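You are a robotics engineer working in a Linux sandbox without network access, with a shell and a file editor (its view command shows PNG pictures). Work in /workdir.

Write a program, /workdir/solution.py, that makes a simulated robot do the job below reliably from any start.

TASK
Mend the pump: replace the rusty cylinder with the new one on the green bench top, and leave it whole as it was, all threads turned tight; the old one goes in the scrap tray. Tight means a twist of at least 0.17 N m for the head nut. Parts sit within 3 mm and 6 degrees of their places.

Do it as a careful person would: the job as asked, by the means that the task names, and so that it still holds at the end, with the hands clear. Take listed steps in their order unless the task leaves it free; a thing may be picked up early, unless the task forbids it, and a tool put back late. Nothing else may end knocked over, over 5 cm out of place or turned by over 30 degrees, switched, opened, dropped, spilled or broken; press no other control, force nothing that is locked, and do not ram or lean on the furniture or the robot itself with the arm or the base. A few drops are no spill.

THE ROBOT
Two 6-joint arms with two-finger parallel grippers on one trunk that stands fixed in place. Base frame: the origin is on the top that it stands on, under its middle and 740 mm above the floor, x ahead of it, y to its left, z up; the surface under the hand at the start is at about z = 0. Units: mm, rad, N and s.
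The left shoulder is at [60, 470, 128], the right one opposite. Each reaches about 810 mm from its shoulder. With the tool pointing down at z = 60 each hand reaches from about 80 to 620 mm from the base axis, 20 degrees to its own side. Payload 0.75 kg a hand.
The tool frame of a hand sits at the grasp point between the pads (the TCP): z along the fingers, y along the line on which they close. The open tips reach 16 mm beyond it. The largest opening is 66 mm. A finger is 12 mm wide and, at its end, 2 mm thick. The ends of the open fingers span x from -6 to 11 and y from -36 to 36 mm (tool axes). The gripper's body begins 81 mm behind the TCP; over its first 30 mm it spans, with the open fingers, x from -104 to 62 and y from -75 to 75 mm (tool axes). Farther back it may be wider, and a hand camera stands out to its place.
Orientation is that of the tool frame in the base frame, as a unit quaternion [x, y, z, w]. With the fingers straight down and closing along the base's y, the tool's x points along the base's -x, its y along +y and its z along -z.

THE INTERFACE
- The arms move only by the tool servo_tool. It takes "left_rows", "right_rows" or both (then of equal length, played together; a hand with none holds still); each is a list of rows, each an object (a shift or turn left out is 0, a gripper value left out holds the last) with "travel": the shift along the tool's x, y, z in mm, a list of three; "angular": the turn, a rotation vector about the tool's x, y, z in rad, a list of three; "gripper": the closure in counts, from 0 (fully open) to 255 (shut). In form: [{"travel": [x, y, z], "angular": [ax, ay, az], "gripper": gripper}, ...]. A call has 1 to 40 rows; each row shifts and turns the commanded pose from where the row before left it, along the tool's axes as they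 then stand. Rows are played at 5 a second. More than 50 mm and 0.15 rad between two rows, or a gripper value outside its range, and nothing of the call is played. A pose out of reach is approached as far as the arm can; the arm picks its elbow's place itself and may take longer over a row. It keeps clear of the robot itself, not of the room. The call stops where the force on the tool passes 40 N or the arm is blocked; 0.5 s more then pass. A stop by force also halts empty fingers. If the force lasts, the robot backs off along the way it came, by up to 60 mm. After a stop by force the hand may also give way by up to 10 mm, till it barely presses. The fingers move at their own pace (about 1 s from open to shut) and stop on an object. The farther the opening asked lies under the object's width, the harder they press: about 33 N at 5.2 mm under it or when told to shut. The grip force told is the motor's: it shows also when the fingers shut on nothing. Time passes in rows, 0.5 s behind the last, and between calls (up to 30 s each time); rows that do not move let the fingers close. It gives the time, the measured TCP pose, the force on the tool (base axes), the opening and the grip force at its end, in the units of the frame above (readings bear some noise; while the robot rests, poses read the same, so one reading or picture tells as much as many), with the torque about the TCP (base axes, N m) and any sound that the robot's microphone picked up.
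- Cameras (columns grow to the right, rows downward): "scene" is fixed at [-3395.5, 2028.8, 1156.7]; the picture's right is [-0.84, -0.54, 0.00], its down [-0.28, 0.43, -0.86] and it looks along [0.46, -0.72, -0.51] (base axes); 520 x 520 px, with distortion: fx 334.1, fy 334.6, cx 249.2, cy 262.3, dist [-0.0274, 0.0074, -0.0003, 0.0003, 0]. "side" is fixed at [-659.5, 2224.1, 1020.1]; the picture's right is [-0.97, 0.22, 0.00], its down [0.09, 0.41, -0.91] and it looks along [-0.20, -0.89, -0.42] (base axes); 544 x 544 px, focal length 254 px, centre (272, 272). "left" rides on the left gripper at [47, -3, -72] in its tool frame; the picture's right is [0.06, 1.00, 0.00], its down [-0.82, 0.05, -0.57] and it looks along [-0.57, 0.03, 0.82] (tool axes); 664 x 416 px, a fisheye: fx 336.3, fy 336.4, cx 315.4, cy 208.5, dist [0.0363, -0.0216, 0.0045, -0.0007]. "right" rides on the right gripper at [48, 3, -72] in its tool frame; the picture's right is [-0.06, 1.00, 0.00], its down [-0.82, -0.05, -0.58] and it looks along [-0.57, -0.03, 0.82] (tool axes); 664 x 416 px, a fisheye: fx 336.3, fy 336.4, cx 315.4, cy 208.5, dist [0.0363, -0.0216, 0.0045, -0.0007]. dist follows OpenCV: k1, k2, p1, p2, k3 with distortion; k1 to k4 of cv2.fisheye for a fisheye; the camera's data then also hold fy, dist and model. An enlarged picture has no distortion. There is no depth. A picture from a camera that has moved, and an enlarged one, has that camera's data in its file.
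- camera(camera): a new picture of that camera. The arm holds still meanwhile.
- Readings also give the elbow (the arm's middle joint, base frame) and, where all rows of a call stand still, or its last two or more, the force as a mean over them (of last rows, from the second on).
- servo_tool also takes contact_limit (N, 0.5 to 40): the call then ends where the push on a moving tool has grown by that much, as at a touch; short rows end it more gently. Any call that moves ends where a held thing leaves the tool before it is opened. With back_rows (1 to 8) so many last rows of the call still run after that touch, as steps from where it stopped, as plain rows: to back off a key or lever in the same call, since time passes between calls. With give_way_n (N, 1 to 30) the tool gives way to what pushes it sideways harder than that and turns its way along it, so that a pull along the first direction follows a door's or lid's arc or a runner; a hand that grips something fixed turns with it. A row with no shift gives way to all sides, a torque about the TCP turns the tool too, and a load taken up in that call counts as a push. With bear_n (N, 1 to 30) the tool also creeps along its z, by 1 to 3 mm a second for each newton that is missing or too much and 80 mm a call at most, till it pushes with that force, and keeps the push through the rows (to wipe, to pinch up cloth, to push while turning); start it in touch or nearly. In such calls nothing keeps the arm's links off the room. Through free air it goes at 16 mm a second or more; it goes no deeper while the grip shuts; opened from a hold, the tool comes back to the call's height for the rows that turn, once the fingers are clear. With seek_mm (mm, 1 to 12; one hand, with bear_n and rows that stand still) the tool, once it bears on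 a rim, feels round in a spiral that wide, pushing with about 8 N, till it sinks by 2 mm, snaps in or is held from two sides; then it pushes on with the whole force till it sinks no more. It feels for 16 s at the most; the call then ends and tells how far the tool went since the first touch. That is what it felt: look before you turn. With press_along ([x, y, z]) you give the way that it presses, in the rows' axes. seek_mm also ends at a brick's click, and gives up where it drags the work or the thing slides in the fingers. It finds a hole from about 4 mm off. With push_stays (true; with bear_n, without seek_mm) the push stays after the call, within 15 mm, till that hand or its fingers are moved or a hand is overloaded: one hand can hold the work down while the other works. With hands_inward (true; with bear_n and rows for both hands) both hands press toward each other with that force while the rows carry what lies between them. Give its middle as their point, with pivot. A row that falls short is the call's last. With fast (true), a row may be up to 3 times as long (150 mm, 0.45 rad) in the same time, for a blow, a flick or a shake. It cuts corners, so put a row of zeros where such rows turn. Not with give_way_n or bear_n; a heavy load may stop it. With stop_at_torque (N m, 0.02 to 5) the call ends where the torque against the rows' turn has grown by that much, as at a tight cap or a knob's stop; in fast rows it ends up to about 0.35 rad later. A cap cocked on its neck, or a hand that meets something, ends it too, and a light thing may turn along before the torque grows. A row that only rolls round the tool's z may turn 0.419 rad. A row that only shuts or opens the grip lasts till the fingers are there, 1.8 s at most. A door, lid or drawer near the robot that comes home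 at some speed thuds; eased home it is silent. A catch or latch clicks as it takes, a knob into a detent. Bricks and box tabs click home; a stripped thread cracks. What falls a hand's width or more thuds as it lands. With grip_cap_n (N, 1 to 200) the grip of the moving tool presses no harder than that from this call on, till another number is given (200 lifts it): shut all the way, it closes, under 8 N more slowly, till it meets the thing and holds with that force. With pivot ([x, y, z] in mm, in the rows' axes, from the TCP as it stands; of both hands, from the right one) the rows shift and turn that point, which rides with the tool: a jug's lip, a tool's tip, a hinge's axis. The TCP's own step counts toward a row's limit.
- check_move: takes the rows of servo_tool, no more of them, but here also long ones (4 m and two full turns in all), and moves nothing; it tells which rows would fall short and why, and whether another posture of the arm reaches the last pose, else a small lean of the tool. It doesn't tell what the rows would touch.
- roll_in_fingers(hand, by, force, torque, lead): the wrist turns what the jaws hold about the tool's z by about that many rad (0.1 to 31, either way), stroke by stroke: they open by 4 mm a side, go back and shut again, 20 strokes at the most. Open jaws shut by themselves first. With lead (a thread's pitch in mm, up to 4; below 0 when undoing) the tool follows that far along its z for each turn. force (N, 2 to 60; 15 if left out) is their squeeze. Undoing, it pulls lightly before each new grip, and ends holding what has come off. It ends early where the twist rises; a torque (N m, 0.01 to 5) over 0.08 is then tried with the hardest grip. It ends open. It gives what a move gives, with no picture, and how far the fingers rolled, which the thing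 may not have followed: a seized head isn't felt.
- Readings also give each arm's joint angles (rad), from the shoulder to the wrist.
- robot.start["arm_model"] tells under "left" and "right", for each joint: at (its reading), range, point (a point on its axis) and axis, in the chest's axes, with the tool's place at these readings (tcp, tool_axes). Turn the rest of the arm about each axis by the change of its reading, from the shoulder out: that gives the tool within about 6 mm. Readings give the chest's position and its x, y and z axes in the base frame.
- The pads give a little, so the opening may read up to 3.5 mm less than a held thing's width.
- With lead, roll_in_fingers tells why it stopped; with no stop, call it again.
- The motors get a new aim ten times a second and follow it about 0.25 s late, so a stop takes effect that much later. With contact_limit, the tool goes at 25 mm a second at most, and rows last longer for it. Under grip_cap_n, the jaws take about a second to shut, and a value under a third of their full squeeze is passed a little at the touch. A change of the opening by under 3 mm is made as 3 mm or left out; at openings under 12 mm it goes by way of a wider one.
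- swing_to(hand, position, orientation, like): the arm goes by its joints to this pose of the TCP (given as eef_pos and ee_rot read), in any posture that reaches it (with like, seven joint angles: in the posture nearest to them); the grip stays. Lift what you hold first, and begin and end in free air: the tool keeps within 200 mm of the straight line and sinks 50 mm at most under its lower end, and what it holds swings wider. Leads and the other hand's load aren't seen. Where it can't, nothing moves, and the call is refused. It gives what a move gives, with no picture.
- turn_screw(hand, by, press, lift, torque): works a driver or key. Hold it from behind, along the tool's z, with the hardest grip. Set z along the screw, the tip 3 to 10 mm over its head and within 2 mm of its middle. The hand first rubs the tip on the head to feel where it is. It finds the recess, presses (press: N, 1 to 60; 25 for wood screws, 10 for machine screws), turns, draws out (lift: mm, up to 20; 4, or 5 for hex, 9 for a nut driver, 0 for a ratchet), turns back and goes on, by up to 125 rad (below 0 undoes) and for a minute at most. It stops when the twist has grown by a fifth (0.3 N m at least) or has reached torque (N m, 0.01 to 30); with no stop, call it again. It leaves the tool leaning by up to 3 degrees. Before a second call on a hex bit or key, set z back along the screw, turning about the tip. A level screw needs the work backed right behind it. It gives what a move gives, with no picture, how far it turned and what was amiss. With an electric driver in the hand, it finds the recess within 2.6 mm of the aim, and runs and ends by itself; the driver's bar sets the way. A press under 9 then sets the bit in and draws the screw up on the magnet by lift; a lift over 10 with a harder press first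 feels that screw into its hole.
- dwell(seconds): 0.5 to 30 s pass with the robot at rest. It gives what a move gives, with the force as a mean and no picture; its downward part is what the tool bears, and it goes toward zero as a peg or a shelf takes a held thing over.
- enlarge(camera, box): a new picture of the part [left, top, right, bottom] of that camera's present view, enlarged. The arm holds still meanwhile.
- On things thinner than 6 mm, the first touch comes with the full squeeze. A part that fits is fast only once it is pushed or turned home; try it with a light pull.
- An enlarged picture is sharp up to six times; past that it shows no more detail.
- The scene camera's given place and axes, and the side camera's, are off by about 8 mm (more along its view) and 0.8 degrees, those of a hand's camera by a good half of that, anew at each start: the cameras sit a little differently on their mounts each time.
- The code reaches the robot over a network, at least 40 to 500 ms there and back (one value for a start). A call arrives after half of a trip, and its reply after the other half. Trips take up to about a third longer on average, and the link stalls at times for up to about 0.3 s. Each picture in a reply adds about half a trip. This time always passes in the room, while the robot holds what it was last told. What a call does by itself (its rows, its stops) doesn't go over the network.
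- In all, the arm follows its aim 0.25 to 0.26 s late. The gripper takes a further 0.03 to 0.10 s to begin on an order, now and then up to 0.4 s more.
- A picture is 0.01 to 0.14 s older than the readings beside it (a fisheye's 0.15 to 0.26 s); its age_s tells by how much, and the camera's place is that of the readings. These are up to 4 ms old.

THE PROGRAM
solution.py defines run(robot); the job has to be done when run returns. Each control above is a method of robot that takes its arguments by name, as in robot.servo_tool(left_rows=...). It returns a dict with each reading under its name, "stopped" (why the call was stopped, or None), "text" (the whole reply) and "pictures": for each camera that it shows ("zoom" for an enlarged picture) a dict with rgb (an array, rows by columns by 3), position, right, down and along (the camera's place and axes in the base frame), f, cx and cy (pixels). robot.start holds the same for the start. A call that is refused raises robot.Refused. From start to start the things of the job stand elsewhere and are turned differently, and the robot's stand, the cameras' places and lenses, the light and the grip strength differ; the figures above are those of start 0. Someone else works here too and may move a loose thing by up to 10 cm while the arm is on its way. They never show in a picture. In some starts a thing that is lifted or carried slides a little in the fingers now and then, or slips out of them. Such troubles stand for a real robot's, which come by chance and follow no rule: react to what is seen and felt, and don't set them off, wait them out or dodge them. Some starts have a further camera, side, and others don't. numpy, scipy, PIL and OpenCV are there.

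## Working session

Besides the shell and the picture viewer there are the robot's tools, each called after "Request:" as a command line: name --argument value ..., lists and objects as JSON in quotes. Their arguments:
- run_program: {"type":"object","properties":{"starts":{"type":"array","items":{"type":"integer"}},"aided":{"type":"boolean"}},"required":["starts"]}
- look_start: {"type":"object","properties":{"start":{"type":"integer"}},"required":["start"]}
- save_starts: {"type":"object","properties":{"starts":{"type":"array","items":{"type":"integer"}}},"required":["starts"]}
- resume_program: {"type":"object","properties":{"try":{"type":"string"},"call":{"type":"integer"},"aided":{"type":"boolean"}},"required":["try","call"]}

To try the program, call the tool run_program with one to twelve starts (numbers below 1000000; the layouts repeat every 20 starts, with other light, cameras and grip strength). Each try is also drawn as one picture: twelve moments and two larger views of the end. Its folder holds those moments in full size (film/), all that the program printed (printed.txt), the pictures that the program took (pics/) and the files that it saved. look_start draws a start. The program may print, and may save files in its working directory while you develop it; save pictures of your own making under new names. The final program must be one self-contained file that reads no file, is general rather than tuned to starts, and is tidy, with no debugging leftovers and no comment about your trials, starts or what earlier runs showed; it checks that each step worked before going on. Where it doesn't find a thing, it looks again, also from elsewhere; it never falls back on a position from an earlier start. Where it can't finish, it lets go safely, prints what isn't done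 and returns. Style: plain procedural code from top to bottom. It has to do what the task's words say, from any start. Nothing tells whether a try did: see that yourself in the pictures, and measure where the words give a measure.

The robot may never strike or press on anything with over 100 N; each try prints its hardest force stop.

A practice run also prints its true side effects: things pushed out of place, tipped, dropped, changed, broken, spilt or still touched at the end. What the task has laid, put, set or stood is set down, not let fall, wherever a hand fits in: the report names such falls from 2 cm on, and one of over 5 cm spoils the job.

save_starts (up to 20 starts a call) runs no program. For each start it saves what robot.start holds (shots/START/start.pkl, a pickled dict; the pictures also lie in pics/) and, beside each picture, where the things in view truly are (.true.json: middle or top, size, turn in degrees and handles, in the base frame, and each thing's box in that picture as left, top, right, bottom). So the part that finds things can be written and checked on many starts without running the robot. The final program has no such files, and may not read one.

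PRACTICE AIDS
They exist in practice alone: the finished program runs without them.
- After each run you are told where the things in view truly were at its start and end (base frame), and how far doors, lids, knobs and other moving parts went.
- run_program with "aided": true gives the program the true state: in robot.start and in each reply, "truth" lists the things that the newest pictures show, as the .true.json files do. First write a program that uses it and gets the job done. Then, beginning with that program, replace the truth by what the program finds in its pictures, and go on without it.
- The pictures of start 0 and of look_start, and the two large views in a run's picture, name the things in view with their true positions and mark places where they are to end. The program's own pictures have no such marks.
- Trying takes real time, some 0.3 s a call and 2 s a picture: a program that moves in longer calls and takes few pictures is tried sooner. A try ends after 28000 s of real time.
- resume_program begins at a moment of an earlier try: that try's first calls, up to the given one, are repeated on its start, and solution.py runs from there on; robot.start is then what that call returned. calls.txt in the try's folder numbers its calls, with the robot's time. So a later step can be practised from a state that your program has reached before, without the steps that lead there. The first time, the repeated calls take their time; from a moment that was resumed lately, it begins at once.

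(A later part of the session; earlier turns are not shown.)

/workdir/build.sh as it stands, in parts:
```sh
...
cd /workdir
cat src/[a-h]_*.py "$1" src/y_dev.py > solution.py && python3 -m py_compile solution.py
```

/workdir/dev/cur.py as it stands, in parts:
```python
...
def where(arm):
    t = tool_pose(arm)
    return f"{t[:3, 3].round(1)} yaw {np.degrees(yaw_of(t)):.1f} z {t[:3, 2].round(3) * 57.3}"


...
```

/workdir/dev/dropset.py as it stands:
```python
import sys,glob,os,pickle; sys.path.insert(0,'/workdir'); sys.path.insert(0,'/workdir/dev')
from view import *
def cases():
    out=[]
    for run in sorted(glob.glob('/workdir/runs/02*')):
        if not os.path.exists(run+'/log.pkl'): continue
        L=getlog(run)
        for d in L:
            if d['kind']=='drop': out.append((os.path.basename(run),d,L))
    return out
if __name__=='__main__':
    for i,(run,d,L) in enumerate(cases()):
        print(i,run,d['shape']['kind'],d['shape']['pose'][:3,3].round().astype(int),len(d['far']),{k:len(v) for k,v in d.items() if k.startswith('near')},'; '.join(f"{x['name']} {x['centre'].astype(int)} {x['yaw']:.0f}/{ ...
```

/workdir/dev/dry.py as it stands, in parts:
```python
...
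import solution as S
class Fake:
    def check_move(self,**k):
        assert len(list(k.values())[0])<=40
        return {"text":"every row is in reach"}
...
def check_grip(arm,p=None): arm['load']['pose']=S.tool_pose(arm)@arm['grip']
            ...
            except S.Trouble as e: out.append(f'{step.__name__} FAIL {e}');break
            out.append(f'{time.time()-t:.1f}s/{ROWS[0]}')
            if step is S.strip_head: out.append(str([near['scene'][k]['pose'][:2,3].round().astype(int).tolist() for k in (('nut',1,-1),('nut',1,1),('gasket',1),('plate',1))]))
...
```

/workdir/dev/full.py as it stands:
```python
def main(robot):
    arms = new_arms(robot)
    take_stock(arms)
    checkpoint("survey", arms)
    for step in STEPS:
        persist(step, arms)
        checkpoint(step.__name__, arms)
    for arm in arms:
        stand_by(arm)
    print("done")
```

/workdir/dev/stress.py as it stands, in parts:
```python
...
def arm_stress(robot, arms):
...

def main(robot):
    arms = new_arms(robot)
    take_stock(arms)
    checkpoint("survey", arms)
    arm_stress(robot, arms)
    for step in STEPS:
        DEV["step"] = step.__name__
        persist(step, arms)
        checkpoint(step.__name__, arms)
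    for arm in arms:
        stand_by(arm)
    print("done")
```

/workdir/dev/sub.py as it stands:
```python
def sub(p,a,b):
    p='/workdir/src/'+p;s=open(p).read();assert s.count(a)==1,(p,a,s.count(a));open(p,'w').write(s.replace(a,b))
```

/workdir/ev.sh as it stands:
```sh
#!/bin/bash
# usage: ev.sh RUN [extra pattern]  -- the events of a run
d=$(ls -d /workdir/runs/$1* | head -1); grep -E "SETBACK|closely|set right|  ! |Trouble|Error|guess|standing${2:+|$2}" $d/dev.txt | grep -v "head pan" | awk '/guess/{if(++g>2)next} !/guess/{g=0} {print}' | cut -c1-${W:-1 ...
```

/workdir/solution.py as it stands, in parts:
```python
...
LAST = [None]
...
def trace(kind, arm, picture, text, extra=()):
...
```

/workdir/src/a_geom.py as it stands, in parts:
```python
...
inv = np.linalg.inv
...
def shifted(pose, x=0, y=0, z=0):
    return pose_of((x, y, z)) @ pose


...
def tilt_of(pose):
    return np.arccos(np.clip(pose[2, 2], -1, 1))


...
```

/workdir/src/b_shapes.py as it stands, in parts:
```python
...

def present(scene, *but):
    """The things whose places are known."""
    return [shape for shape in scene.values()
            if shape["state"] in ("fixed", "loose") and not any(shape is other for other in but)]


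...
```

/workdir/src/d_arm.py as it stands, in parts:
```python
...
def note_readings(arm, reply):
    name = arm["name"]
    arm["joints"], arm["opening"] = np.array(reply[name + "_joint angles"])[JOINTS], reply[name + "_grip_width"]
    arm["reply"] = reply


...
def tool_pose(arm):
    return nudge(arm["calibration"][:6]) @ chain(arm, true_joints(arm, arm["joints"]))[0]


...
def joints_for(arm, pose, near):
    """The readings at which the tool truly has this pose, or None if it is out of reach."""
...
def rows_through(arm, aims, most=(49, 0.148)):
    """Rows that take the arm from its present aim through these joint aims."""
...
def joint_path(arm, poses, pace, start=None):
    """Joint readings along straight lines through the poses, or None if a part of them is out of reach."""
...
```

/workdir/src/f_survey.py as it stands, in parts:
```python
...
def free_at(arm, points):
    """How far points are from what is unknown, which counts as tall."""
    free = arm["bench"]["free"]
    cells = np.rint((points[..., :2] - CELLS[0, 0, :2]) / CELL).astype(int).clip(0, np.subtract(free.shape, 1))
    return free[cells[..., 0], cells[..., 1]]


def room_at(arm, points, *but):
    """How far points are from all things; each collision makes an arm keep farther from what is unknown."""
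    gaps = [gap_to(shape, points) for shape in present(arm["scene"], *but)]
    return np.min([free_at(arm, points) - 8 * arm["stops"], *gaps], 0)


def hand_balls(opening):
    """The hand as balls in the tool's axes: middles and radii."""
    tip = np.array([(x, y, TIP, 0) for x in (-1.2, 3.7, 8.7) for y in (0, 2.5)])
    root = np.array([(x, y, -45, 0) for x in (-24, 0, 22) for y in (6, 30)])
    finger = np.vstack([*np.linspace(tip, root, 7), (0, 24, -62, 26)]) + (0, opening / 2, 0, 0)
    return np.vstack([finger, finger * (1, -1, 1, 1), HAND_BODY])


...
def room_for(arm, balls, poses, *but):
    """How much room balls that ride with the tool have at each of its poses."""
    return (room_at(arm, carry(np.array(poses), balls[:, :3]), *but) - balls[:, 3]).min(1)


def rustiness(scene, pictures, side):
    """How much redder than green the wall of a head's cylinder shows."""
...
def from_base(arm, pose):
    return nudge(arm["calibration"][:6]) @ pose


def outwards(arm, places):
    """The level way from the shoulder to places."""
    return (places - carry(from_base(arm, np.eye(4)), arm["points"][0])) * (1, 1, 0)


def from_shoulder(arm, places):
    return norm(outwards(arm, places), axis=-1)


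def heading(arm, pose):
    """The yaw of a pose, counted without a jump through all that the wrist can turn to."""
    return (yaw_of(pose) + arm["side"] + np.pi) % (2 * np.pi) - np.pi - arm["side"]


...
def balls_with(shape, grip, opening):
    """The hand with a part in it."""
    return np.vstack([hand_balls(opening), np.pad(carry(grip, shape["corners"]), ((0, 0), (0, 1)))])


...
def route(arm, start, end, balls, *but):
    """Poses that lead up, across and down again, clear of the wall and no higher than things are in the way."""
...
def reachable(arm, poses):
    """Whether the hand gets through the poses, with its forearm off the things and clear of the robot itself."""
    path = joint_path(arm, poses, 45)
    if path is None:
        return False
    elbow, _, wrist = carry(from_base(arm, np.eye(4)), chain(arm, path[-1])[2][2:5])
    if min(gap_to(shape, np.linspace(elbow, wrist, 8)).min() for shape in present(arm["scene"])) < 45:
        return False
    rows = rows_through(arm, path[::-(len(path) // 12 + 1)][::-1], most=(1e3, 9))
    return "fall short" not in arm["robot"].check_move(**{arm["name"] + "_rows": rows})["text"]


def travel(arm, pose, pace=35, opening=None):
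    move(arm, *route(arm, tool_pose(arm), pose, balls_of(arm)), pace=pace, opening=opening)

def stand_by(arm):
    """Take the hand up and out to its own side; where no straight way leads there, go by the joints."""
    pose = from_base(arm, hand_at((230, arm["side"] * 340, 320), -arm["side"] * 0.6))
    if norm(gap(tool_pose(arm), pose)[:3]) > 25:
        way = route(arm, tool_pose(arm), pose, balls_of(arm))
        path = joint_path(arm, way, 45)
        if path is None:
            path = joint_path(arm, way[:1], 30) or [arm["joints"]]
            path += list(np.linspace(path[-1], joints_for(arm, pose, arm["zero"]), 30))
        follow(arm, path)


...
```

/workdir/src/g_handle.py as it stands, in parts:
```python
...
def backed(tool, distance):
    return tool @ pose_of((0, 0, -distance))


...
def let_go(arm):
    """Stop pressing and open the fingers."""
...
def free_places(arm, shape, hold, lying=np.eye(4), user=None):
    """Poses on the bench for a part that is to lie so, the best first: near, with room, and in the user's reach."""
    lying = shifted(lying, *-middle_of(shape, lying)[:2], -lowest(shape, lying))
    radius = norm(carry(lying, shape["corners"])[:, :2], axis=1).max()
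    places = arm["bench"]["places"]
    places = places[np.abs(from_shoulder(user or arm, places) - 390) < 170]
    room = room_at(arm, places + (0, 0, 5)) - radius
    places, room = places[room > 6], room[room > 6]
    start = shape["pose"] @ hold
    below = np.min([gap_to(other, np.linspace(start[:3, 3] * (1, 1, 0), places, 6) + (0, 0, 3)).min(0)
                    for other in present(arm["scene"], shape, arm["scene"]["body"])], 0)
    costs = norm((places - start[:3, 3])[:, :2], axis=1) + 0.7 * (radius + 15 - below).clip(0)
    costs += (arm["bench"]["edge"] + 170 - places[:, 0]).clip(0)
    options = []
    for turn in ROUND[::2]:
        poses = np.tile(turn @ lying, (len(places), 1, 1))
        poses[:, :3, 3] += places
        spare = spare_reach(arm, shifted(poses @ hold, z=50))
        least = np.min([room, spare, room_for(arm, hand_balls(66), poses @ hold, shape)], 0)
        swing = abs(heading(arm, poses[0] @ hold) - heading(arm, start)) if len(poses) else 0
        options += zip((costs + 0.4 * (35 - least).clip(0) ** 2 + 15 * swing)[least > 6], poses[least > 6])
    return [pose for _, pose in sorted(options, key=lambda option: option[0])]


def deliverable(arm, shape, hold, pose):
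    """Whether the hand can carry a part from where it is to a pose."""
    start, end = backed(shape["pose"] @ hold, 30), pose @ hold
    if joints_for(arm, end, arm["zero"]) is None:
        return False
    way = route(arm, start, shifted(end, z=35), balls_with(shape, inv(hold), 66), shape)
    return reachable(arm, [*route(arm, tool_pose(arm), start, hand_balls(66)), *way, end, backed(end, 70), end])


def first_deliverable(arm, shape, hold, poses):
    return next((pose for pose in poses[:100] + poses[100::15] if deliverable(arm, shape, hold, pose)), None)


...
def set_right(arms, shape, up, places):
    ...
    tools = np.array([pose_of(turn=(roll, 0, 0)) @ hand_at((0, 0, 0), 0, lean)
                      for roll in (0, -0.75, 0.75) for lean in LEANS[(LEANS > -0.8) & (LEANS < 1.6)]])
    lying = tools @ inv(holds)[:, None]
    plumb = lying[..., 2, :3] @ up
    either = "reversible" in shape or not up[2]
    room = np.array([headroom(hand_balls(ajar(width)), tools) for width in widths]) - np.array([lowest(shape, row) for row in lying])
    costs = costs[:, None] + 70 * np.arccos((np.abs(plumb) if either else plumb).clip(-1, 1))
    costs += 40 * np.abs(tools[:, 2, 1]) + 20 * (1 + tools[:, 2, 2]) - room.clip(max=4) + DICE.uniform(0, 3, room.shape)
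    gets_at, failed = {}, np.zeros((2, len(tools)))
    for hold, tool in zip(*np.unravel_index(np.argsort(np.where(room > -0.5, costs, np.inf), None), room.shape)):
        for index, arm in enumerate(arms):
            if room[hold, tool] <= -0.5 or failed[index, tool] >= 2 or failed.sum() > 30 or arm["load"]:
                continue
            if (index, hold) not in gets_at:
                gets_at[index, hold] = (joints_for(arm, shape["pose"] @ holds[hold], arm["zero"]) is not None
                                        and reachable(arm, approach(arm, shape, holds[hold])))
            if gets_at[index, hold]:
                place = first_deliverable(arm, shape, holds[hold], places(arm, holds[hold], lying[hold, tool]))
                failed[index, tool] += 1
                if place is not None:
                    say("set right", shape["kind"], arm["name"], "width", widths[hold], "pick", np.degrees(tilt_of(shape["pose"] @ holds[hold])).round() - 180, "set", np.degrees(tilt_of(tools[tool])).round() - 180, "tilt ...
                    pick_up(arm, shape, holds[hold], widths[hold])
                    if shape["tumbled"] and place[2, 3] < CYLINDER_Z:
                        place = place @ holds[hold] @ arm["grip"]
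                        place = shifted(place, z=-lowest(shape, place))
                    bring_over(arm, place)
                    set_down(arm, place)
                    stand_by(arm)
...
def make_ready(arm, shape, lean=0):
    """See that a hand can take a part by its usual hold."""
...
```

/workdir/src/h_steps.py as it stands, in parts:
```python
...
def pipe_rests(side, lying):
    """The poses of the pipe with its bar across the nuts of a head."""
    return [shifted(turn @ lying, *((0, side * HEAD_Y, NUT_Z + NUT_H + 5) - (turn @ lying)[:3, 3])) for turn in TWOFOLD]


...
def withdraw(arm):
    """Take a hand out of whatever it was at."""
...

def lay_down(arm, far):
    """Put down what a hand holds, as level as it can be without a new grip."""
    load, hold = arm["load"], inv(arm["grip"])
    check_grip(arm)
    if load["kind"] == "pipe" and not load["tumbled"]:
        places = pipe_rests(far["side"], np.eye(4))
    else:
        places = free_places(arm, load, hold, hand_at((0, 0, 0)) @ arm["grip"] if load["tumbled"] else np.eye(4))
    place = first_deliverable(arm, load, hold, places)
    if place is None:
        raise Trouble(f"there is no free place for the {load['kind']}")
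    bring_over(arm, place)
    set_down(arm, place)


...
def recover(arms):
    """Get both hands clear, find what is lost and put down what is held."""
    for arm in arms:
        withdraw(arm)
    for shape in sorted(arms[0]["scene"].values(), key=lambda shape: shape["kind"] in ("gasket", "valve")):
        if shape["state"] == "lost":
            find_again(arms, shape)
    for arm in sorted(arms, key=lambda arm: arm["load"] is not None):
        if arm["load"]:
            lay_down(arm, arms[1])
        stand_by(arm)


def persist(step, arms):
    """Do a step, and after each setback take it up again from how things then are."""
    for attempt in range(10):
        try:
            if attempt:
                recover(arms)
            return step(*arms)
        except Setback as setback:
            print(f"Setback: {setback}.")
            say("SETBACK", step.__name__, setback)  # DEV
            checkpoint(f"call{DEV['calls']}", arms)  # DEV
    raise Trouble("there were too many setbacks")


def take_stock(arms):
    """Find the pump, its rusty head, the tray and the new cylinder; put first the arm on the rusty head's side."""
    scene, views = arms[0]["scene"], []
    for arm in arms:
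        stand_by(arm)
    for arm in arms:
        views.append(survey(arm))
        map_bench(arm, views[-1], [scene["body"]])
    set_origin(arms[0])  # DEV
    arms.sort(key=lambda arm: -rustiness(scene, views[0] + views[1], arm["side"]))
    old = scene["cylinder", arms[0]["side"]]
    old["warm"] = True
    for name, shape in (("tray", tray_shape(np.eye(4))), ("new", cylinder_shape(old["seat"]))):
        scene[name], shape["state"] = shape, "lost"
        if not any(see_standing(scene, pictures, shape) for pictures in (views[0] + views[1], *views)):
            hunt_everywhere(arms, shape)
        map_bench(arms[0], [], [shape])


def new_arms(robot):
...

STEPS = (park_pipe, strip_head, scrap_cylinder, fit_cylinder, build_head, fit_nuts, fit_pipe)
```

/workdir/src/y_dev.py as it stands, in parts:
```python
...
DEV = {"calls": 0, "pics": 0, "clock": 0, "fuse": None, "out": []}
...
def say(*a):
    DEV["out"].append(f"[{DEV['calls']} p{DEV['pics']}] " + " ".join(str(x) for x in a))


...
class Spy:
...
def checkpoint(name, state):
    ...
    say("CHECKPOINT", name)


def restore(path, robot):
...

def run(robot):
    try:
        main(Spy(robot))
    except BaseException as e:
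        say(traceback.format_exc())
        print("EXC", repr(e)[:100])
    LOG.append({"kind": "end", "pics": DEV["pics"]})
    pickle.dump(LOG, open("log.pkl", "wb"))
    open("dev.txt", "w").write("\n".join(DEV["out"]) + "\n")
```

View /workdir/v/a.png

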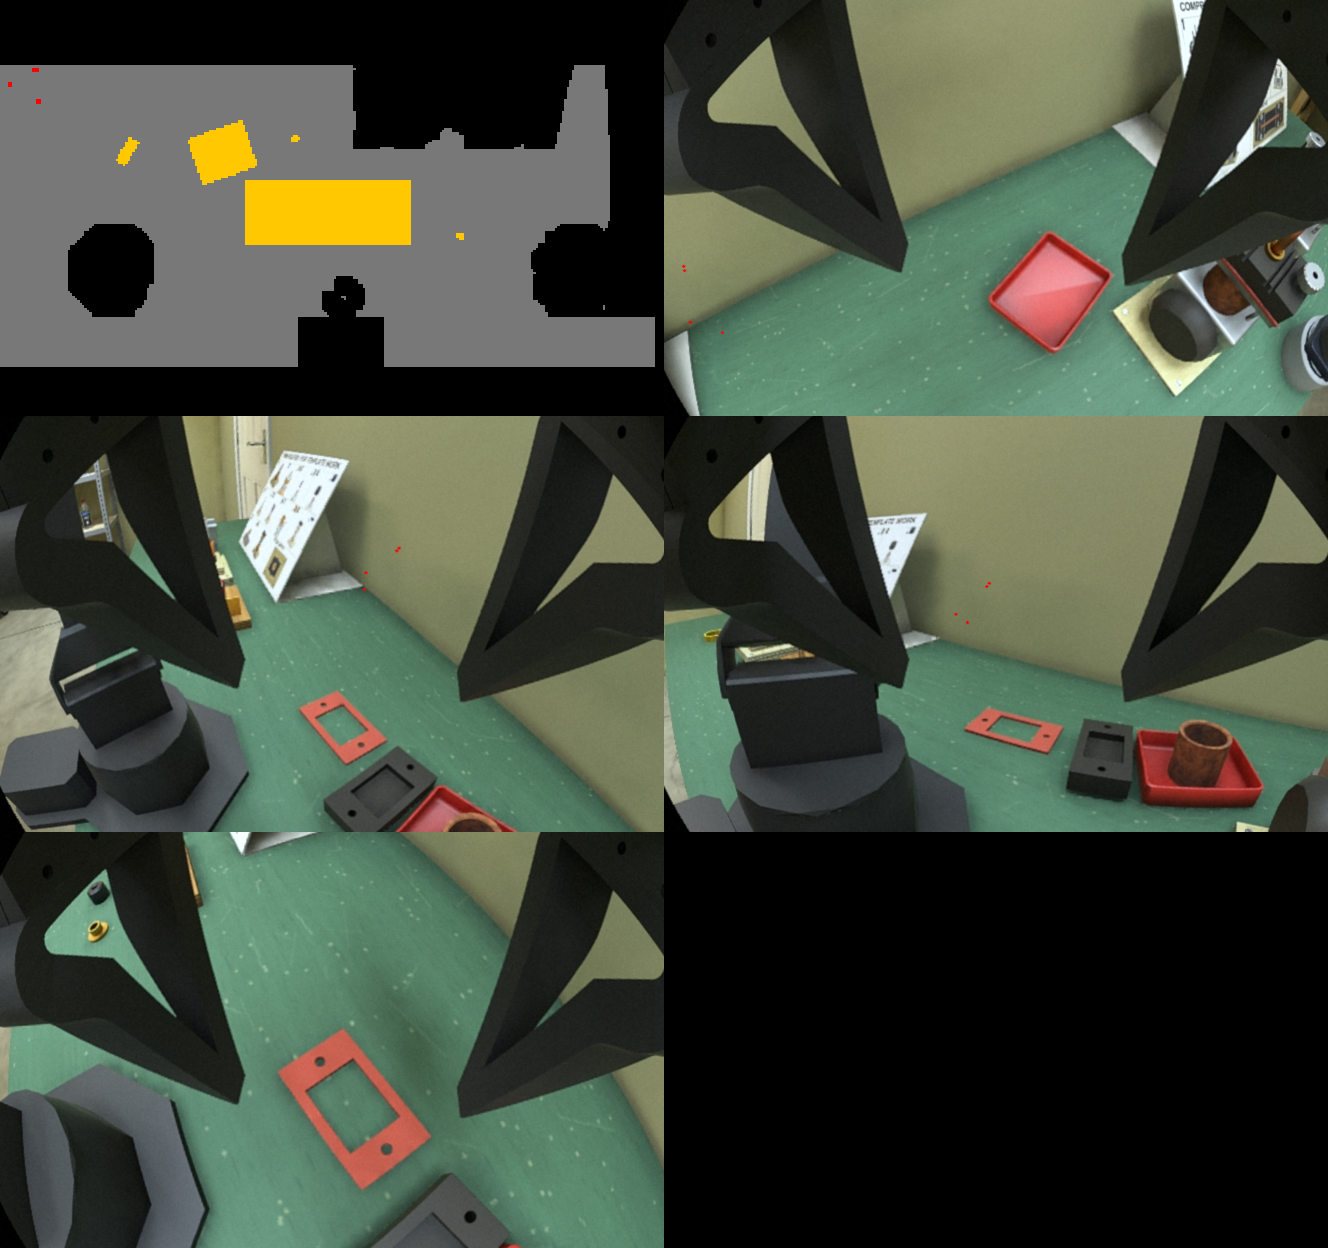

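```bash
cd /workdir/dev && export OMP_NUM_THREADS=1 && python3 - <<'F'
from sub import sub
sub('f_survey.py','''            path += list(np.linspace(path[-1], joints_for(arm, pose, arm["zero"]), 30))
''','''            reared = path[-1] - np.eye(6)[1] * np.clip(path[-1][1] + 0.3, 0, 0.6)
            path += [*np.linspace(path[-1], reared, 10), *np.linspace(reared, joints_for(arm, pose, arm["zero"]), 30)]
''')
sub('f_survey.py','''where no straight way leads there, go by the joints."""''','''where no straight way leads there, rear up and go by the joints."""''')
sub('f_survey.py','''    return "fall short" not in arm["robot"].check_move(**{arm["name"] + "_rows": rows})["text"]
''','''    try:
        return "fall short" not in arm["robot"].check_move(**{arm["name"] + "_rows": rows})["text"]
    except arm["robot"].Refused:
        return False
''')
sub('g_handle.py','''    places = arm["bench"]["places"]
    places = places[np.abs(from_shoulder(user or arm, places) - 390) < 170]
    room = room_at(arm, places + (0, 0, 5)) - radius
    places, room = places[room > 6], room[room > 6]
''','''    places = arm["bench"]["places"]
    distance, room = from_shoulder(user or arm, places), room_at(arm, places + (0, 0, 5)) - radius
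    forearm = places - outwards(user or arm, places) * np.linspace(0.15, 1 - 170 / distance, 10)[..., None]
    good = (np.abs(distance - 390) < 170) & (room > 6) & (free_at(arm, forearm).min(0) > 30)
    places, room, distance = places[good], room[good], distance[good]
''')
sub('g_handle.py','''    costs += (arm["bench"]["edge"] + 170 - places[:, 0]).clip(0)
''','''    costs += (arm["bench"]["edge"] + 170 - places[:, 0]).clip(0) + 2 * (distance - 480).clip(0)
''')
sub('g_handle.py','''    if joints_for(arm, end, arm["zero"]) is None:
        return False
    way''','''    if joints_for(arm, end, arm["zero"]) is None or room_for(arm, hand_balls(66), [backed(end, 70)], shape) < 0:
        return False
    way''')
sub('h_steps.py','''def take_stock(arms):
    """Find the pump, its rusty head, the tray and the new cylinder; put first the arm on the rusty head's side."""
    scene, views = arms[0]["scene"], []
''','''def take_stock(*arms):
    """Find the pump, its rusty head, the tray and the new cylinder."""
    scene, views = arms[0]["scene"], []
''')
sub('h_steps.py','''    arms.sort(key=lambda arm: -rustiness(scene, views[0] + views[1], arm["side"]))
    old = scene["cylinder", arms[0]["side"]]
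    old["warm"] = True
''','''    old = scene["cylinder", max((-1, 1), key=lambda side: rustiness(scene, views[0] + views[1], side))]
    old["warm"] = True
''')
sub('h_steps.py','''    for attempt in range(10):
        try:
            if attempt:
                recover(arms)
            return step(*arms)
''','''    arms = sorted(arms, key=lambda arm: "warm" not in arm["scene"]["cylinder", arm["side"]])
    for attempt in range(10):
        try:
            if attempt:
                recover(arms)
            return step(*arms)
''')
sub('h_steps.py','''    """Do a step, and after each setback take it up again from how things then are."""''','''    """Do a step, and after each setback take it up again from how things then are.

    The step is given the arm near the rusty head and then the far one.
    """''')
sub('h_steps.py','''STEPS = (park_pipe, strip_head, scrap_cylinder, fit_cylinder, build_head, fit_nuts, fit_pipe)
''','''def clear_hand(arm):
    """Take a hand away from the work; what it still holds goes to a free place, or else down until it touches."""
    for attempt in range(3):
        try:
            withdraw(arm)
            if arm["load"] and attempt == 0:
                lay_down(arm)
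            elif arm["load"]:
                rows = rows_through(arm, joint_path(arm, [shifted(tool_pose(arm), z=-300)], 10) or [])
                note_readings(arm, arm["robot"].servo_tool(**{arm["name"] + "_rows": rows[:40]}, contact_limit=12))
                arm["aim"] = arm["joints"]
                let_go(arm)
            return withdraw(arm)
        except Exception as error:
            print(f"The {arm['name']} hand is not yet clear: {error}.")


def run(robot):
    arms = new_arms(robot)
    steps = [take_stock, park_pipe, strip_head, scrap_cylinder, fit_cylinder, build_head, fit_nuts, fit_pipe]
    try:
        while steps:
            persist(steps[0], arms)
            checkpoint(steps[0].__name__, arms)  # DEV
            del steps[0]
        print("The pump is mended.")
    except Exception as error:
        say(traceback.format_exc())  # DEV
        print(f"Stopped: {error}. Not done: " + ", ".join(step.__name__.replace("_", " ") for step in steps) + ".")
    for arm in arms:
        clear_hand(arm)
''')
sub('h_steps.py','''def lay_down(arm, far):
    """Put down what a hand holds, as level as it can be without a new grip."""
    load, hold = arm["load"], inv(arm["grip"])
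    check_grip(arm)
    if load["kind"] == "pipe" and not load["tumbled"]:
        places = pipe_rests(far["side"], np.eye(4))''','''def lay_down(arm):
    """Put down what a hand holds, as level as it can be without a new grip."""
    load, hold = arm["load"], inv(arm["grip"])
    check_grip(arm)
    if load["kind"] == "pipe" and not load["tumbled"]:
        places = pipe_rests(-rusty_side(arm["scene"]), np.eye(4))''')
sub('h_steps.py','''            lay_down(arm, arms[1])
''','''            lay_down(arm)
''')
sub('h_steps.py','''    arms = sorted(arms, key=lambda arm: "warm" not in arm["scene"]["cylinder", arm["side"]])
''','''    arms = sorted(arms, key=lambda arm: arm["side"] != rusty_side(arm["scene"]))
''')
sub('b_shapes.py','''def present(scene, *but):''','''def rusty_side(scene):
    return 1 if "warm" in scene["cylinder", 1] else -1


def present(scene, *but):''')
F
cd .. && python3 - <<'F'
s=open('src/y_dev.py').read()
s=s.replace('''def run(robot):
    try:
        main(Spy(robot))''','''job = run
STEPS = (park_pipe, strip_head, scrap_cylinder, fit_cylinder, build_head, fit_nuts, fit_pipe)


def run(robot):
    try:
        main(Spy(robot))''')
open('src/y_dev.py','w').write(s)
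open('dev/full.py','w').write('def main(robot):\n    job(robot)\n')
s=open('dev/stress.py').read()
s=s[:s.index('def main(robot)')]+'''def main(robot):
    global persist
    plain = persist
    def persist(step, arms):
        DEV["step"] = step.__name__
        plain(step, arms)
    arm_stress(robot, None)
    job(robot)
'''
open('dev/stress.py','w').write(s)
s=open('dev/dry.py').read().replace("class Fake:\n","class Fake:\n    Refused=KeyError\n")
open('dev/dry.py','w').write(s)
F
./build.sh dev/full.py; cat dev/dryfix.py | head -50
```

```text
from findtest import *
import dry, traceback
D={**pickle.load(open('/tmp/poses0.pkl','rb')),**pickle.load(open('/tmp/poses1.pkl','rb'))}
S.confirm=lambda *a:None
def load(run,scene0):
    arms=list(S.restore(f'/workdir/runs/{run}/ck_survey.pkl',dry.Fake()))
    L=getlog(run);ids=[d['pic'] for d in L if d['kind']=='locate'][:12];P,_=pics(run,ids,L)
    scene={}
    for key,v in scene0.items():
        scene[key]=S.pump_body() if v['kind']=='body' else MK[v['kind']](v['seat'])
        scene[key].update(pose=v['pose'],state=v['state'])
        if v['kind']=='gasket': S.stack(scene[key],S.cover_shape(v['pose']))
    bench={"bare": np.zeros(S.CELLS.shape[:2], bool)}
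    for a,pp in zip(arms,(P[:6],P[6:])):
        a.update(scene=scene,bench=bench);S.map_bench(a,pp,[scene['body']]+[s for s in S.restore(f'/workdir/runs/{run}/ck_survey.pkl',None)[0]['scene'].values() if s['kind'] in('tray','cylinder')])
    return arms
names=sorted(D,key=float)
for name in (names[int(sys.argv[1])::2] if sys.argv[1] in '01' else sys.argv[1:]):
    run,kind,pose,scene0=D[name]
    try: near,far=load(run,scene0)
    except Exception as e: print(name,'load',repr(e)[:60]);continue
    shape=MK[kind](np.eye(4));shape['pose']=pose;S.come_to_rest(shape,0.11);near['scene']['pipe' if kind=='pipe' else 'x']=shape
    if kind=='pipe': shape['seat']=S.upright((0,0,S.PIPE_Z),np.pi/2)
    S.DEV['out'].clear();t=time.time();res='ok';where=S.middle_of(shape).round().astype(int)
    try: S.park_pipe(near,far) if kind=='pipe' else S.make_ready(near,shape)
    except S.Trouble as e: res=repr(e)
    except Exception: res=traceback.format_exc()[-600:]
    print(name,kind,where,f'{time.time()-t:.0f}s',res,*['\n      '+l.split('right ',1)[1] for l in S.DEV['out'] if 'set right' in l],flush=True)
```

```bash
cd /workdir/dev && export OMP_NUM_THREADS=1 && cat > t88b.py <<'F'
from findtest import *
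import dry
S.confirm=lambda *a:None
arms=S.restore('/workdir/runs/033_start88/ck_call849.pkl',dry.Fake());sc=arms[0]['scene'];a,b=arms
for e in (-1,1):
    n=sc['nut',1,e];print(n['pose'][:3,3],n['state']);t=time.time();S.DEV['out'].clear()
    try: S.make_ready(a,n)
    except S.Trouble as x: print(repr(x))
    print(time.time()-t,*[l for l in S.DEV['out'] if 'set right' in l],sep='\n')
F
python3 t88b.py; ls /tmp/poses0.pkl && sed -i 's/ids=\[d\[.pic.\] for d in L if d\[.kind.\]==.locate.\]\[:12\];P,_=pics(run,ids,L)/&/' dryfix.py && (timeout 500 python3 dryfix.py 0 > /tmp/d0.txt & timeout 500 python3 dryfix.py 1 > /tmp/d1.txt; wait; cat /tmp/d0.txt /tmp/d1.txt | grep -v "^  " | cut -c1-110)
```

```text
[ -48.54 -275.93   -2.69] loose
21.657286167144775
[0 p0] set right nut right width 22.6 pick -7.0 set -7.0 tilt 1.0 to 0.0 [-160.  100.    0.] fails 4.0
[154.57  68.36   0.  ] loose
0.03522348403930664
/tmp/poses0.pkl
0.0 pipe [128   0   5] 1s ok 
2.0 nut [149 101  15] 0s ok
1.0 nut [-110  265   15] 0s ok
3.1 cover [  0  95 173] 0s ok
5.0 nut [-194  152   15] 2s ok 
7.1 cover [  0  96 174] 0s ok
10.0 nut [-36 259   6] 3s ok 
14.0 nut [115 140  13] 1s ok 
17.0 nut [  5 205   5] 5s ok 
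19.0 pipe [139   8   5] 2s ok 
22.0 gasket [164  98   2] 0s ok
23.0 plate [247 192   4] 1s ok 
24.0 cylinder [120 264  29] 0s ok
28.0 cylinder [  0  96 126] 0s ok
30.0 plate [129 109  16] 1s ok 
31.0 gasket [ 71 273   2] 0s ok
32.0 cylinder [219 252  28] 1s ok 
34.0 plate [ 78 175   9] 1s ok 
35.1 cover [163 294  15] 0s ok
37.0 cylinder [  24 -277   25] 9s ok 
38.1 valve [ 32 235  11] 0s ok
39.1 cover [ -8 295  17] 3s ok 
41.0 plate [139 163   4] 0s ok
42.0 gasket [146 323  20] 1s ok 
43.0 cylinder [135 223  30] 2s ok 
```

```bash
cd /workdir; wc -l /tmp/d0.txt /tmp/d1.txt; grep -v "^  " /tmp/d0.txt | cut -c1-110; tail -3 /tmp/d0.txt; pgrep -fa dryfix; tail -32 src/h_steps.py
```

```text
   3 /tmp/d0.txt
  40 /tmp/d1.txt
  43 total
0.0 pipe [128   0   5] 1s ok 
2.0 nut [149 101  15] 0s ok
0.0 pipe [128   0   5] 1s ok 
      pipe left width 7.7 pick -11.0 set -45.0 tilt 90.0 to 54.0 [  0. -95. 209.] fails 1.0
2.0 nut [149 101  15] 0s ok
    """Take a hand away from the work; what it still holds goes to a free place, or else down until it touches."""
    for attempt in range(3):
        try:
            withdraw(arm)
            if arm["load"] and attempt == 0:
                lay_down(arm)
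            elif arm["load"]:
                rows = rows_through(arm, joint_path(arm, [shifted(tool_pose(arm), z=-300)], 10) or [])
                note_readings(arm, arm["robot"].servo_tool(**{arm["name"] + "_rows": rows[:40]}, contact_limit=12))
                arm["aim"] = arm["joints"]
                let_go(arm)
            return withdraw(arm)
        except Exception as error:
            print(f"The {arm['name']} hand is not yet clear: {error}.")


def run(robot):
    arms = new_arms(robot)
    steps = [take_stock, park_pipe, strip_head, scrap_cylinder, fit_cylinder, build_head, fit_nuts, fit_pipe]
    try:
        while steps:
            persist(steps[0], arms)
            checkpoint(steps[0].__name__, arms)  # DEV
            del steps[0]
        print("The pump is mended.")
    except Exception as error:
        say(traceback.format_exc())  # DEV
        print(f"Stopped: {error}. Not done: " + ", ".join(step.__name__.replace("_", " ") for step in steps) + ".")
    for arm in arms:
        clear_hand(arm)
```

```bash
cd /workdir/dev && export OMP_NUM_THREADS=1 && python3 - <<'F'
import pickle
D={**pickle.load(open('/tmp/poses0.pkl','rb')),**pickle.load(open('/tmp/poses1.pkl','rb'))}
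n=sorted(D,key=float);print([(k,D[k][1]) for k in n[0::2]][:6])
F
timeout 100 python3 -X faulthandler -c "
import faulthandler,sys;faulthandler.dump_traceback_later(60,exit=True)
sys.argv=['x','0'];exec(open('dryfix.py').read())" 2>&1 | tail -22
```

```text
[('0.0', 'pipe'), ('2.0', 'nut'), ('4.0', 'pipe'), ('6.0', 'nut'), ('9.0', 'nut'), ('12.0', 'nut')]
0.0 pipe [128   0   5] 2s ok 
      pipe left width 7.7 pick -11.0 set -45.0 tilt 90.0 to 54.0 [  0. -95. 209.] fails 1.0
2.0 nut [149 101  15] 0s ok
Timeout (0:01:00)!
Thread 0x00007f7abd560780 (most recent call first):
  File "/workdir/solution.py", line 566 in chain
  File "/workdir/solution.py", line 590 in joint_errors
  File "/workdir/solution.py", line 596 in true_joints
  File "/workdir/solution.py", line 623 in joints_for
  File "/workdir/solution.py", line 1012 in raised
  File "/workdir/solution.py", line 1022 in route
  File "/workdir/solution.py", line 1425 in deliverable
  File "/workdir/solution.py", line 1430 in <genexpr>
  File "/workdir/solution.py", line 1430 in first_deliverable
  File "/workdir/solution.py", line 1556 in set_right
  File "/workdir/solution.py", line 1575 in rearrange
  File "/workdir/solution.py", line 1763 in park_pipe
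  File "<string>", line 25 in <module>
  File "<string>", line 3 in <module>
```

```bash
cd /workdir/dev && export OMP_NUM_THREADS=1 && cat > t4.py <<'F'
import sys,faulthandler;faulthandler.dump_traceback_later(200,exit=True)
src=open('dryfix.py').read()
exec(src[:src.index('names=sorted')])
fd=S.first_deliverable
def spy(arm,shape,hold,poses):
    t=time.time();r=fd(arm,shape,hold,poses);print('  fd',arm['name'],len(poses),r is not None and r[:3,3].round(),f'{time.time()-t:.1f}s',flush=True);return r
S.first_deliverable=spy
sys.argv=['x','4.0']
exec(src[src.index('names=sorted'):])
F
python3 t4.py 2>&1 | awk 'NR<70' | cut -c1-150
```

```text
  fd left 2 False 0.0s
  fd left 2 False 0.0s
  fd left 2 False 0.0s
  fd left 2 False 0.0s
  fd left 2 False 0.3s
  fd left 2 False 0.3s
  fd left 2 False 0.3s
  fd left 2 False 0.3s
  fd left 2 False 0.3s
  fd left 2 False 0.3s
  fd left 2 False 0.3s
  fd left 2 False 0.3s
  fd left 2 False 0.3s
  fd left 2 False 0.3s
  fd left 2 False 0.3s
  fd left 2 False 0.2s
  fd left 2 False 0.0s
  fd left 2 False 0.0s
  fd left 2 False 0.0s
  fd left 2 False 0.0s
  fd left 2 False 0.0s
  fd left 2 False 0.0s
  fd left 2 False 0.0s
  fd left 2 False 0.0s
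  fd left 2 False 0.0s
  fd left 2 False 0.0s
  fd left 2 False 0.0s
  fd left 2 False 0.0s
  fd left 2 False 0.0s
  fd left 2 False 0.0s
  fd left 2 False 0.0s
  fd left 0 False 0.0s
  fd left 0 False 0.0s
  fd left 0 False 0.0s
  fd left 0 False 0.0s
  fd left 0 False 0.0s
  fd left 0 False 0.0s
  fd left 0 False 0.0s
  fd left 0 False 0.0s
  fd left 0 False 0.0s
  fd left 0 False 0.0s
  fd left 0 False 0.0s
  fd left 0 False 0.0s
  fd left 0 False 0.0s
  fd left 0 False 0.0s
  fd left 0 False 0.0s
  fd left 0 False 0.0s
  fd left 0 False 0.0s
  fd left 0 False 0.0s
  fd left 0 False 0.0s
  fd left 0 False 0.0s
  fd left 0 False 0.0s
  fd left 0 False 0.0s
  fd left 0 False 0.0s
  fd left 0 False 0.0s
  fd left 0 False 0.0s
  fd left 0 False 0.0s
  fd left 0 False 0.0s
  fd left 0 False 0.0s
  fd left 0 False 0.0s
  fd left 0 False 0.0s
  fd left 0 False 0.0s
  fd left 139 False 25.5s
  fd left 139 False 21.1s
  fd left 108 False 19.5s
  fd left 185 False 24.1s
  fd left 108 False 25.1s
  fd left 185 False 24.5s
  fd left 88 False 19.7s
```

```bash
cd /workdir/dev && export OMP_NUM_THREADS=1 && cat > t4.py <<'F'
import sys,faulthandler,collections;faulthandler.dump_traceback_later(150,exit=True)
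src=open('dryfix.py').read()
exec(src[:src.index('names=sorted')])
N=[0]
def spy(arm,shape,hold,poses):
    why=collections.Counter()
    if not N[0]: print(shape['pose'].round(2),arm['bench']['wall'],arm['calibration'][:2]);N[0]=1
    for pose in poses[:6]:
        start,end=S.backed(shape['pose']@hold,30),pose@hold
        if S.joints_for(arm,end,arm['zero']) is None: why['end']+=1;continue
        if S.room_for(arm,S.hand_balls(66),[S.backed(end,70)],shape)<0: why['newroom']+=1
        way=S.route(arm,start,S.shifted(end,z=35),S.balls_with(shape,S.inv(hold),66),shape)
        bad=[i for i,p in enumerate(way) if S.joints_for(arm,p,arm['zero']) is None]
        if bad: why[f'way h{way[0][2,3]:.0f} {"late" if bad[0]>len(way)/2 else "early"} x{way[0][0,3]-start[0,3]:.0f}']+=1;continue
        why['ok' if S.deliverable(arm,shape,hold,pose) else 'path']+=1
    if poses: print(arm['name'],len(poses),'pick',round(np.degrees(S.tilt_of(shape['pose']@hold))-180),'set',round(np.degrees(S.tilt_of(poses[0]@hold))-180),dict(why),flush=True)
S.first_deliverable=spy
sys.argv=['x','4.0']
exec(src[src.index('names=sorted'):])
F
python3 t4.py 2>&1 | uniq -c | awk 'NR<50' | cut -c1-150
```

```text
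      1 [[   0.33   -0.17   -0.93 -122.04]
      1  [  -0.94   -0.08   -0.33   21.08]
      1  [  -0.02    0.98   -0.18    8.13]
      1  [   0.      0.      0.      1.  ]] 315.0 [-163.32   21.43]
      2 left 2 pick -45 set -59 {'newroom': 1, 'path': 1, 'end': 1}
      2 left 2 pick -45 set -55 {'newroom': 1, 'path': 1, 'end': 1}
      2 left 2 pick -45 set -51 {'path': 1, 'end': 1}
      2 left 2 pick -45 set -47 {'path': 1, 'end': 1}
      2 left 2 pick -45 set -45 {'path': 1, 'end': 1}
      6 left 2 pick -45 set -43 {'path': 1, 'end': 1}
      1 left 2 pick -45 set -45 {'newroom': 1, 'path': 1, 'end': 1}
      2 left 2 pick -45 set -45 {'end': 2}
      1 left 2 pick -45 set -45 {'newroom': 1, 'path': 1, 'end': 1}
      2 left 2 pick -45 set -38 {'end': 2}
      1 left 2 pick -45 set -47 {'newroom': 1, 'path': 1, 'end': 1}
      1 left 2 pick -45 set -51 {'newroom': 1, 'path': 1, 'end': 1}
      1 left 2 pick -45 set -47 {'newroom': 1, 'path': 1, 'end': 1}
      1 left 2 pick -45 set -30 {'end': 2}
      1 left 2 pick -45 set -51 {'newroom': 1, 'path': 1, 'end': 1}
      1 left 2 pick -45 set -55 {'newroom': 1, 'path': 1, 'end': 1}
      2 left 2 pick -45 set -23 {'end': 2}
      1 left 2 pick -45 set -30 {'end': 2}
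      2 left 139 pick -45 set -37 {'path': 6}
      1 left 108 pick -45 set -45 {'path': 6}
      1 left 185 pick -45 set -30 {'path': 6}
      1 left 108 pick -45 set -45 {'path': 6}
      1 left 185 pick -45 set -30 {'path': 6}
      2 left 88 pick -45 set -52 {'path': 6}
      2 left 321 pick -45 set -22 {'path': 6}
      2 left 62 pick -45 set -60 {'path': 6}
      2 left 532 pick -45 set -15 {'path': 6}
      2 left 746 pick -45 set -7 {'path': 6}
      1 left 965 pick -45 set 0 {'path': 6}
      1 left 104 pick -45 set -55 {'path': 6}
      1 left 965 pick -45 set 0 {'path': 6}
      1 left 78 pick -45 set -59 {'path': 6}
      1 left 104 pick -45 set -55 {'path': 6}
      1 left 78 pick -45 set -59 {'path': 6}
      2 left 131 pick -45 set -51 {'way h290 late x0': 1, 'way h290 early x0': 4, 'path': 1}
      2 left 64 pick -45 set -64 {'path': 6}
      2 left 1320 pick -45 set -8 {'path': 6}
      2 left 136 pick -45 set -47 {'way h290 late x0': 3, 'path': 2, 'way h290 early x0': 1}
      1 left 72 pick -45 set -69 {'path': 6, 'newroom': 1}
      1 4.0 pipe [-122   21    8] 102s Setback('the pipe lies where no hand gets at it')
```

```bash
cd /workdir/dev && export OMP_NUM_THREADS=1 && cat > t4b.py <<'F'
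import sys
src=open('dryfix.py').read()
exec(src[:src.index('names=sorted')])
N=[0]
def spy(arm,shape,hold,poses):
    if len(poses)<10: return
    N[0]+=1
    if N[0]>3: sys.exit()
    pose=poses[0]
    start,end=S.backed(shape['pose']@hold,30),pose@hold
    way=S.route(arm,start,S.shifted(end,z=35),S.balls_with(shape,S.inv(hold),66),shape)
    ap=S.route(arm,S.tool_pose(arm),start,S.hand_balls(66))
    full=[*ap,*way,end,S.backed(end,70),end]
    k=next(k for k in range(1,len(full)+2) if k>len(full) or S.joint_path(arm,full[:k],45) is None)
    print(len(ap),len(way),'fails at',k,'start',start[:3,3].round(),start[:3,2].round(2),'heading',S.heading(arm,start),S.heading(arm,end))
    p=S.joint_path(arm,full[:k-1],45);print(p[-1],full[k-2][:3,3].round(),full[min(k,len(full))-1][:3,3].round(),S.joints_for(arm,full[min(k,len(full))-1],p[-1]));print(arm['range'].T)
S.first_deliverable=spy
sys.argv=['x','4.0']
exec(src[src.index('names=sorted'):])
F
python3 t4b.py 2>&1 | cut -c1-170
```

```text
13 21 fails at 13 start [-145.  109.   45.] [ 0.09 -0.7  -0.7 ] heading -1.2265808962229796 1.0471975511965974
[ 1.8  -0.37  1.93 -0.38  0.81  0.75] [-145.  109.  290.] [-145.  109.   45.] [ 1.8   0.03  2.47 -2.05  0.24  2.54]
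[[-3.05 -1.82  0.03 -3.05 -1.83 -3.05]
 [ 3.05  1.22  3.11  3.05  2.2   3.05]]
13 21 fails at 13 start [-145.  109.   45.] [ 0.09 -0.7  -0.7 ] heading -1.2265808962229796 1.0471975511965974
[ 1.8  -0.37  1.93 -0.38  0.81  0.75] [-145.  109.  290.] [-145.  109.   45.] [ 1.8   0.03  2.47 -2.05  0.24  2.54]
[[-3.05 -1.82  0.03 -3.05 -1.83 -3.05]
 [ 3.05  1.22  3.11  3.05  2.2   3.05]]
13 21 fails at 13 start [-145.  109.   45.] [ 0.09 -0.7  -0.7 ] heading -1.2265808962229796 1.0471975511965974
[ 1.8  -0.37  1.93 -0.38  0.81  0.75] [-145.  109.  290.] [-145.  109.   45.] [ 1.8   0.03  2.47 -2.05  0.24  2.54]
[[-3.05 -1.82  0.03 -3.05 -1.83 -3.05]
 [ 3.05  1.22  3.11  3.05  2.2   3.05]]
```

```bash
cd /workdir/dev && export OMP_NUM_THREADS=1 && python3 - <<'F'
from sub import sub
sub('g_handle.py','''    gets_at, failed = {}, np.zeros((2, len(tools)))
    for hold, tool in zip(*np.unravel_index(np.argsort(np.where(room > -0.5, costs, np.inf), None), room.shape)):
        for index, arm in enumerate(arms):
            if room[hold, tool] <= -0.5 or failed[index, tool] >= 2 or failed.sum() > 30 or arm["load"]:
                continue
''','''    gets_at, failed = {}, np.zeros((2, *room.shape))
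    for hold, tool in np.argwhere(room > -0.5)[np.argsort(costs[room > -0.5])]:
        for index, arm in enumerate(arms):
            if failed[index, :, tool].sum() > 1 or failed[index, hold].sum() > 3 or failed.sum() > 40 or arm["load"]:
                continue
''')
sub('g_handle.py','''                failed[index, tool] += 1
''','''                failed[index, hold, tool] = 1
''')
sub('g_handle.py','''poses[:100] + poses[100::15] if''','''poses[:12] + poses[12:120:3] + poses[120::30] if''')
F
cd .. && ./build.sh dev/full.py && cd dev && (timeout 560 python3 dryfix.py 0 > /tmp/d0.txt & timeout 560 python3 dryfix.py 1 > /tmp/d1.txt; wait; cat /tmp/d0.txt /tmp/d1.txt | grep -v "^  " | awk '{t=$0; sub(/.*\] /,"",t); split(t,a," "); if (a[1]+0>4 || $0 !~ / ok/) print; else n++} END{print n" quick ok"}' | cut -c1-130)
```

```text
4.0 pipe [-122   21    8] 94s Setback('the pipe lies where no hand gets at it')
9.0 nut [-207  201    8] 8s ok 
23.1 valve [ 79 -85   7] 0s Setback('the valve lies where no hand gets at it')
25.0 cylinder [ -88 -329   25] 5s ok 
30.1 valve [311 275   9] 0s Setback('the valve lies where no hand gets at it')
33.0 cylinder [  72 -300   26] 10s ok 
34.1 valve [216 -56   9] 5s ok 
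41.1 valve [84 38  7] 11s ok 
17.0 nut [  5 205   5] 5s ok 
37.0 cylinder [  24 -277   25] 56s ok 
36 quick ok
```

Request:
run_program --starts '[109]' --aided true

```text
start 109: the program ran to its end; ended at 1082 s after 533 calls; force stops 0; side effects: none; picture: runs/034_start109/film.png
truly, at the start (base frame, mm): cylinder middle [30.0, -242.0, 25.0], turned 57.0 degrees; head gasket middle [175.0, 125.0, 160.0], turned -90.0 degrees; head cover middle [175.0, 125.0, 176.0], turned -90.0 degrees; cylinder middle [175.0, -65.0, 125.0], turned -90.0 degrees; valve plate middle [175.0, -65.0, 154.0], turned -90.0 degrees; head gasket middle [175.0, -65.0, 160.0], turned -90.0 degrees; head cover middle [175.0, -65.0, 175.0], turned -90.0 degrees; copper pipe middle [175.0, 30.0, 203.0], turned -90.0 degrees; head nut middle [136.0, 125.0, 194.0], turned -90.0 degrees; head nut middle [214.0, 125.0, 194.0], turned -90.0 degrees; head nut middle [136.0, -65.0, 194.0], turned -90.0 degrees; head nut middle [214.0, -65.0, 194.0], turned -90.0 degrees; rusty cylinder middle [175.0, 125.0, 125.0], turned -90.0 degrees; pump scrap top [291.0, 281.0, 4.0], turned -70.0 degrees; scrap tray middle [291.0, 281.0, 13.0], turned -70.0 degrees; leaflet middle [377.0, -193.0, 133.0], turned -88.0 degrees
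truly, at the end (base frame, mm): cylinder middle [175.0, 126.0, 125.0], turned 46.0 degrees; valve plate middle [176.0, 125.0, 154.0], turned -90.0 degrees; head gasket middle [176.0, 124.0, 160.0], turned -90.0 degrees; head cover middle [175.0, 124.0, 175.0], turned -90.0 degrees; cylinder middle [175.0, -65.0, 125.0], turned -90.0 degrees; valve plate middle [175.0, -65.0, 154.0], turned -90.0 degrees; head gasket middle [175.0, -65.0, 160.0], turned -90.0 degrees; head cover middle [175.0, -65.0, 175.0], turned -90.0 degrees; copper pipe middle [174.0, 29.0, 203.0], turned -90.0 degrees; head nut middle [214.0, 125.0, 194.0], turned 57.0 degrees; head nut middle [136.0, -65.0, 194.0], turned -90.0 degrees; head nut middle [214.0, -65.0, 194.0], turned -90.0 degrees; rusty cylinder middle [292.0, 281.0, 29.0], turned -75.0 degrees; pump scrap top [292.0, 281.0, 4.0], turned -70.0 degrees; leaflet middle [377.0, -193.0, 133.0], turned -88.0 degrees; scrap tray middle [292.0, 281.0, 13.0], turned -70.0 degrees
The pump is mended.
```

```bash
cd /workdir && W=200 ./ev.sh 034_start109 "tighten" | cut -c1-260; cat > final.sh <<'F'
#!/bin/bash
# builds the clean solution.py
cd /workdir
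cat src/[a-h]_*.py | grep -v '# DEV$' | cat -s > /tmp/final.py
python3 - <<'P'
import re
s="".join(open(f).read() for f in sorted(__import__('glob').glob('/workdir/src/[a-h]_*.py')))
s="".join(l for l in s.splitlines(True) if not l.rstrip().endswith('# DEV'))
s=re.sub(r'\n{4,}','\n\n\n',s).rstrip('\n')+'\n'
open('/workdir/solution.py','w').write(s)
P
python3 -m py_compile solution.py && grep -n "DEV\|say(\|trace(\|truth\|LAST" solution.py; wc -l solution.py; awk 'length>120{n++} END{print n" lines over 120"}' solution.py
F
chmod +x final.sh && ./final.sh; python3 -m pyflakes solution.py 2>&1 | head
```

```text
[36 p16]   standing tray 0.73 1035 [116. 251.  12.] 1
[36 p16]   standing cylinder 0.68 447 [-144. -272.   26.] 1
[367 p82] tighten [ 0.03  0.04  0.06  0.03  0.07  0.06 -0.    0.06  0.04  0.06  0.05 -0.   -0.03] 24.0
[377 p82] tighten [ 0.03  0.04  0.06  0.03  0.07  0.06 -0.    0.06  0.04  0.06  0.05 -0.   -0.03  0.06  0.01  0.05  0.08  0.09  0.12  0.25] 23.8
[462 p93] tighten [0.04 0.04 0.09 0.07 0.05 0.11 0.13 0.14 0.14 0.18 0.15 0.15 0.2  0.16 0.18] 23.0
[475 p93] tighten [0.04 0.04 0.09 0.07 0.05 0.11 0.13 0.14 0.14 0.18 0.15 0.15 0.2  0.16 0.18 0.15 0.13 0.19 0.24 0.22 0.23 0.25 0.27 0.31 0.36] 23.0
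[490 p96] tighten [ 0.03  0.04  0.06  0.03  0.07  0.06 -0.    0.06  0.04  0.06  0.05 -0.   -0.03  0.06  0.01  0.05  0.08  0.09  0.12  0.25  0.6 ] 23.2
2013 solution.py
9 lines over 120
python3.13: No module named pyflakes
```

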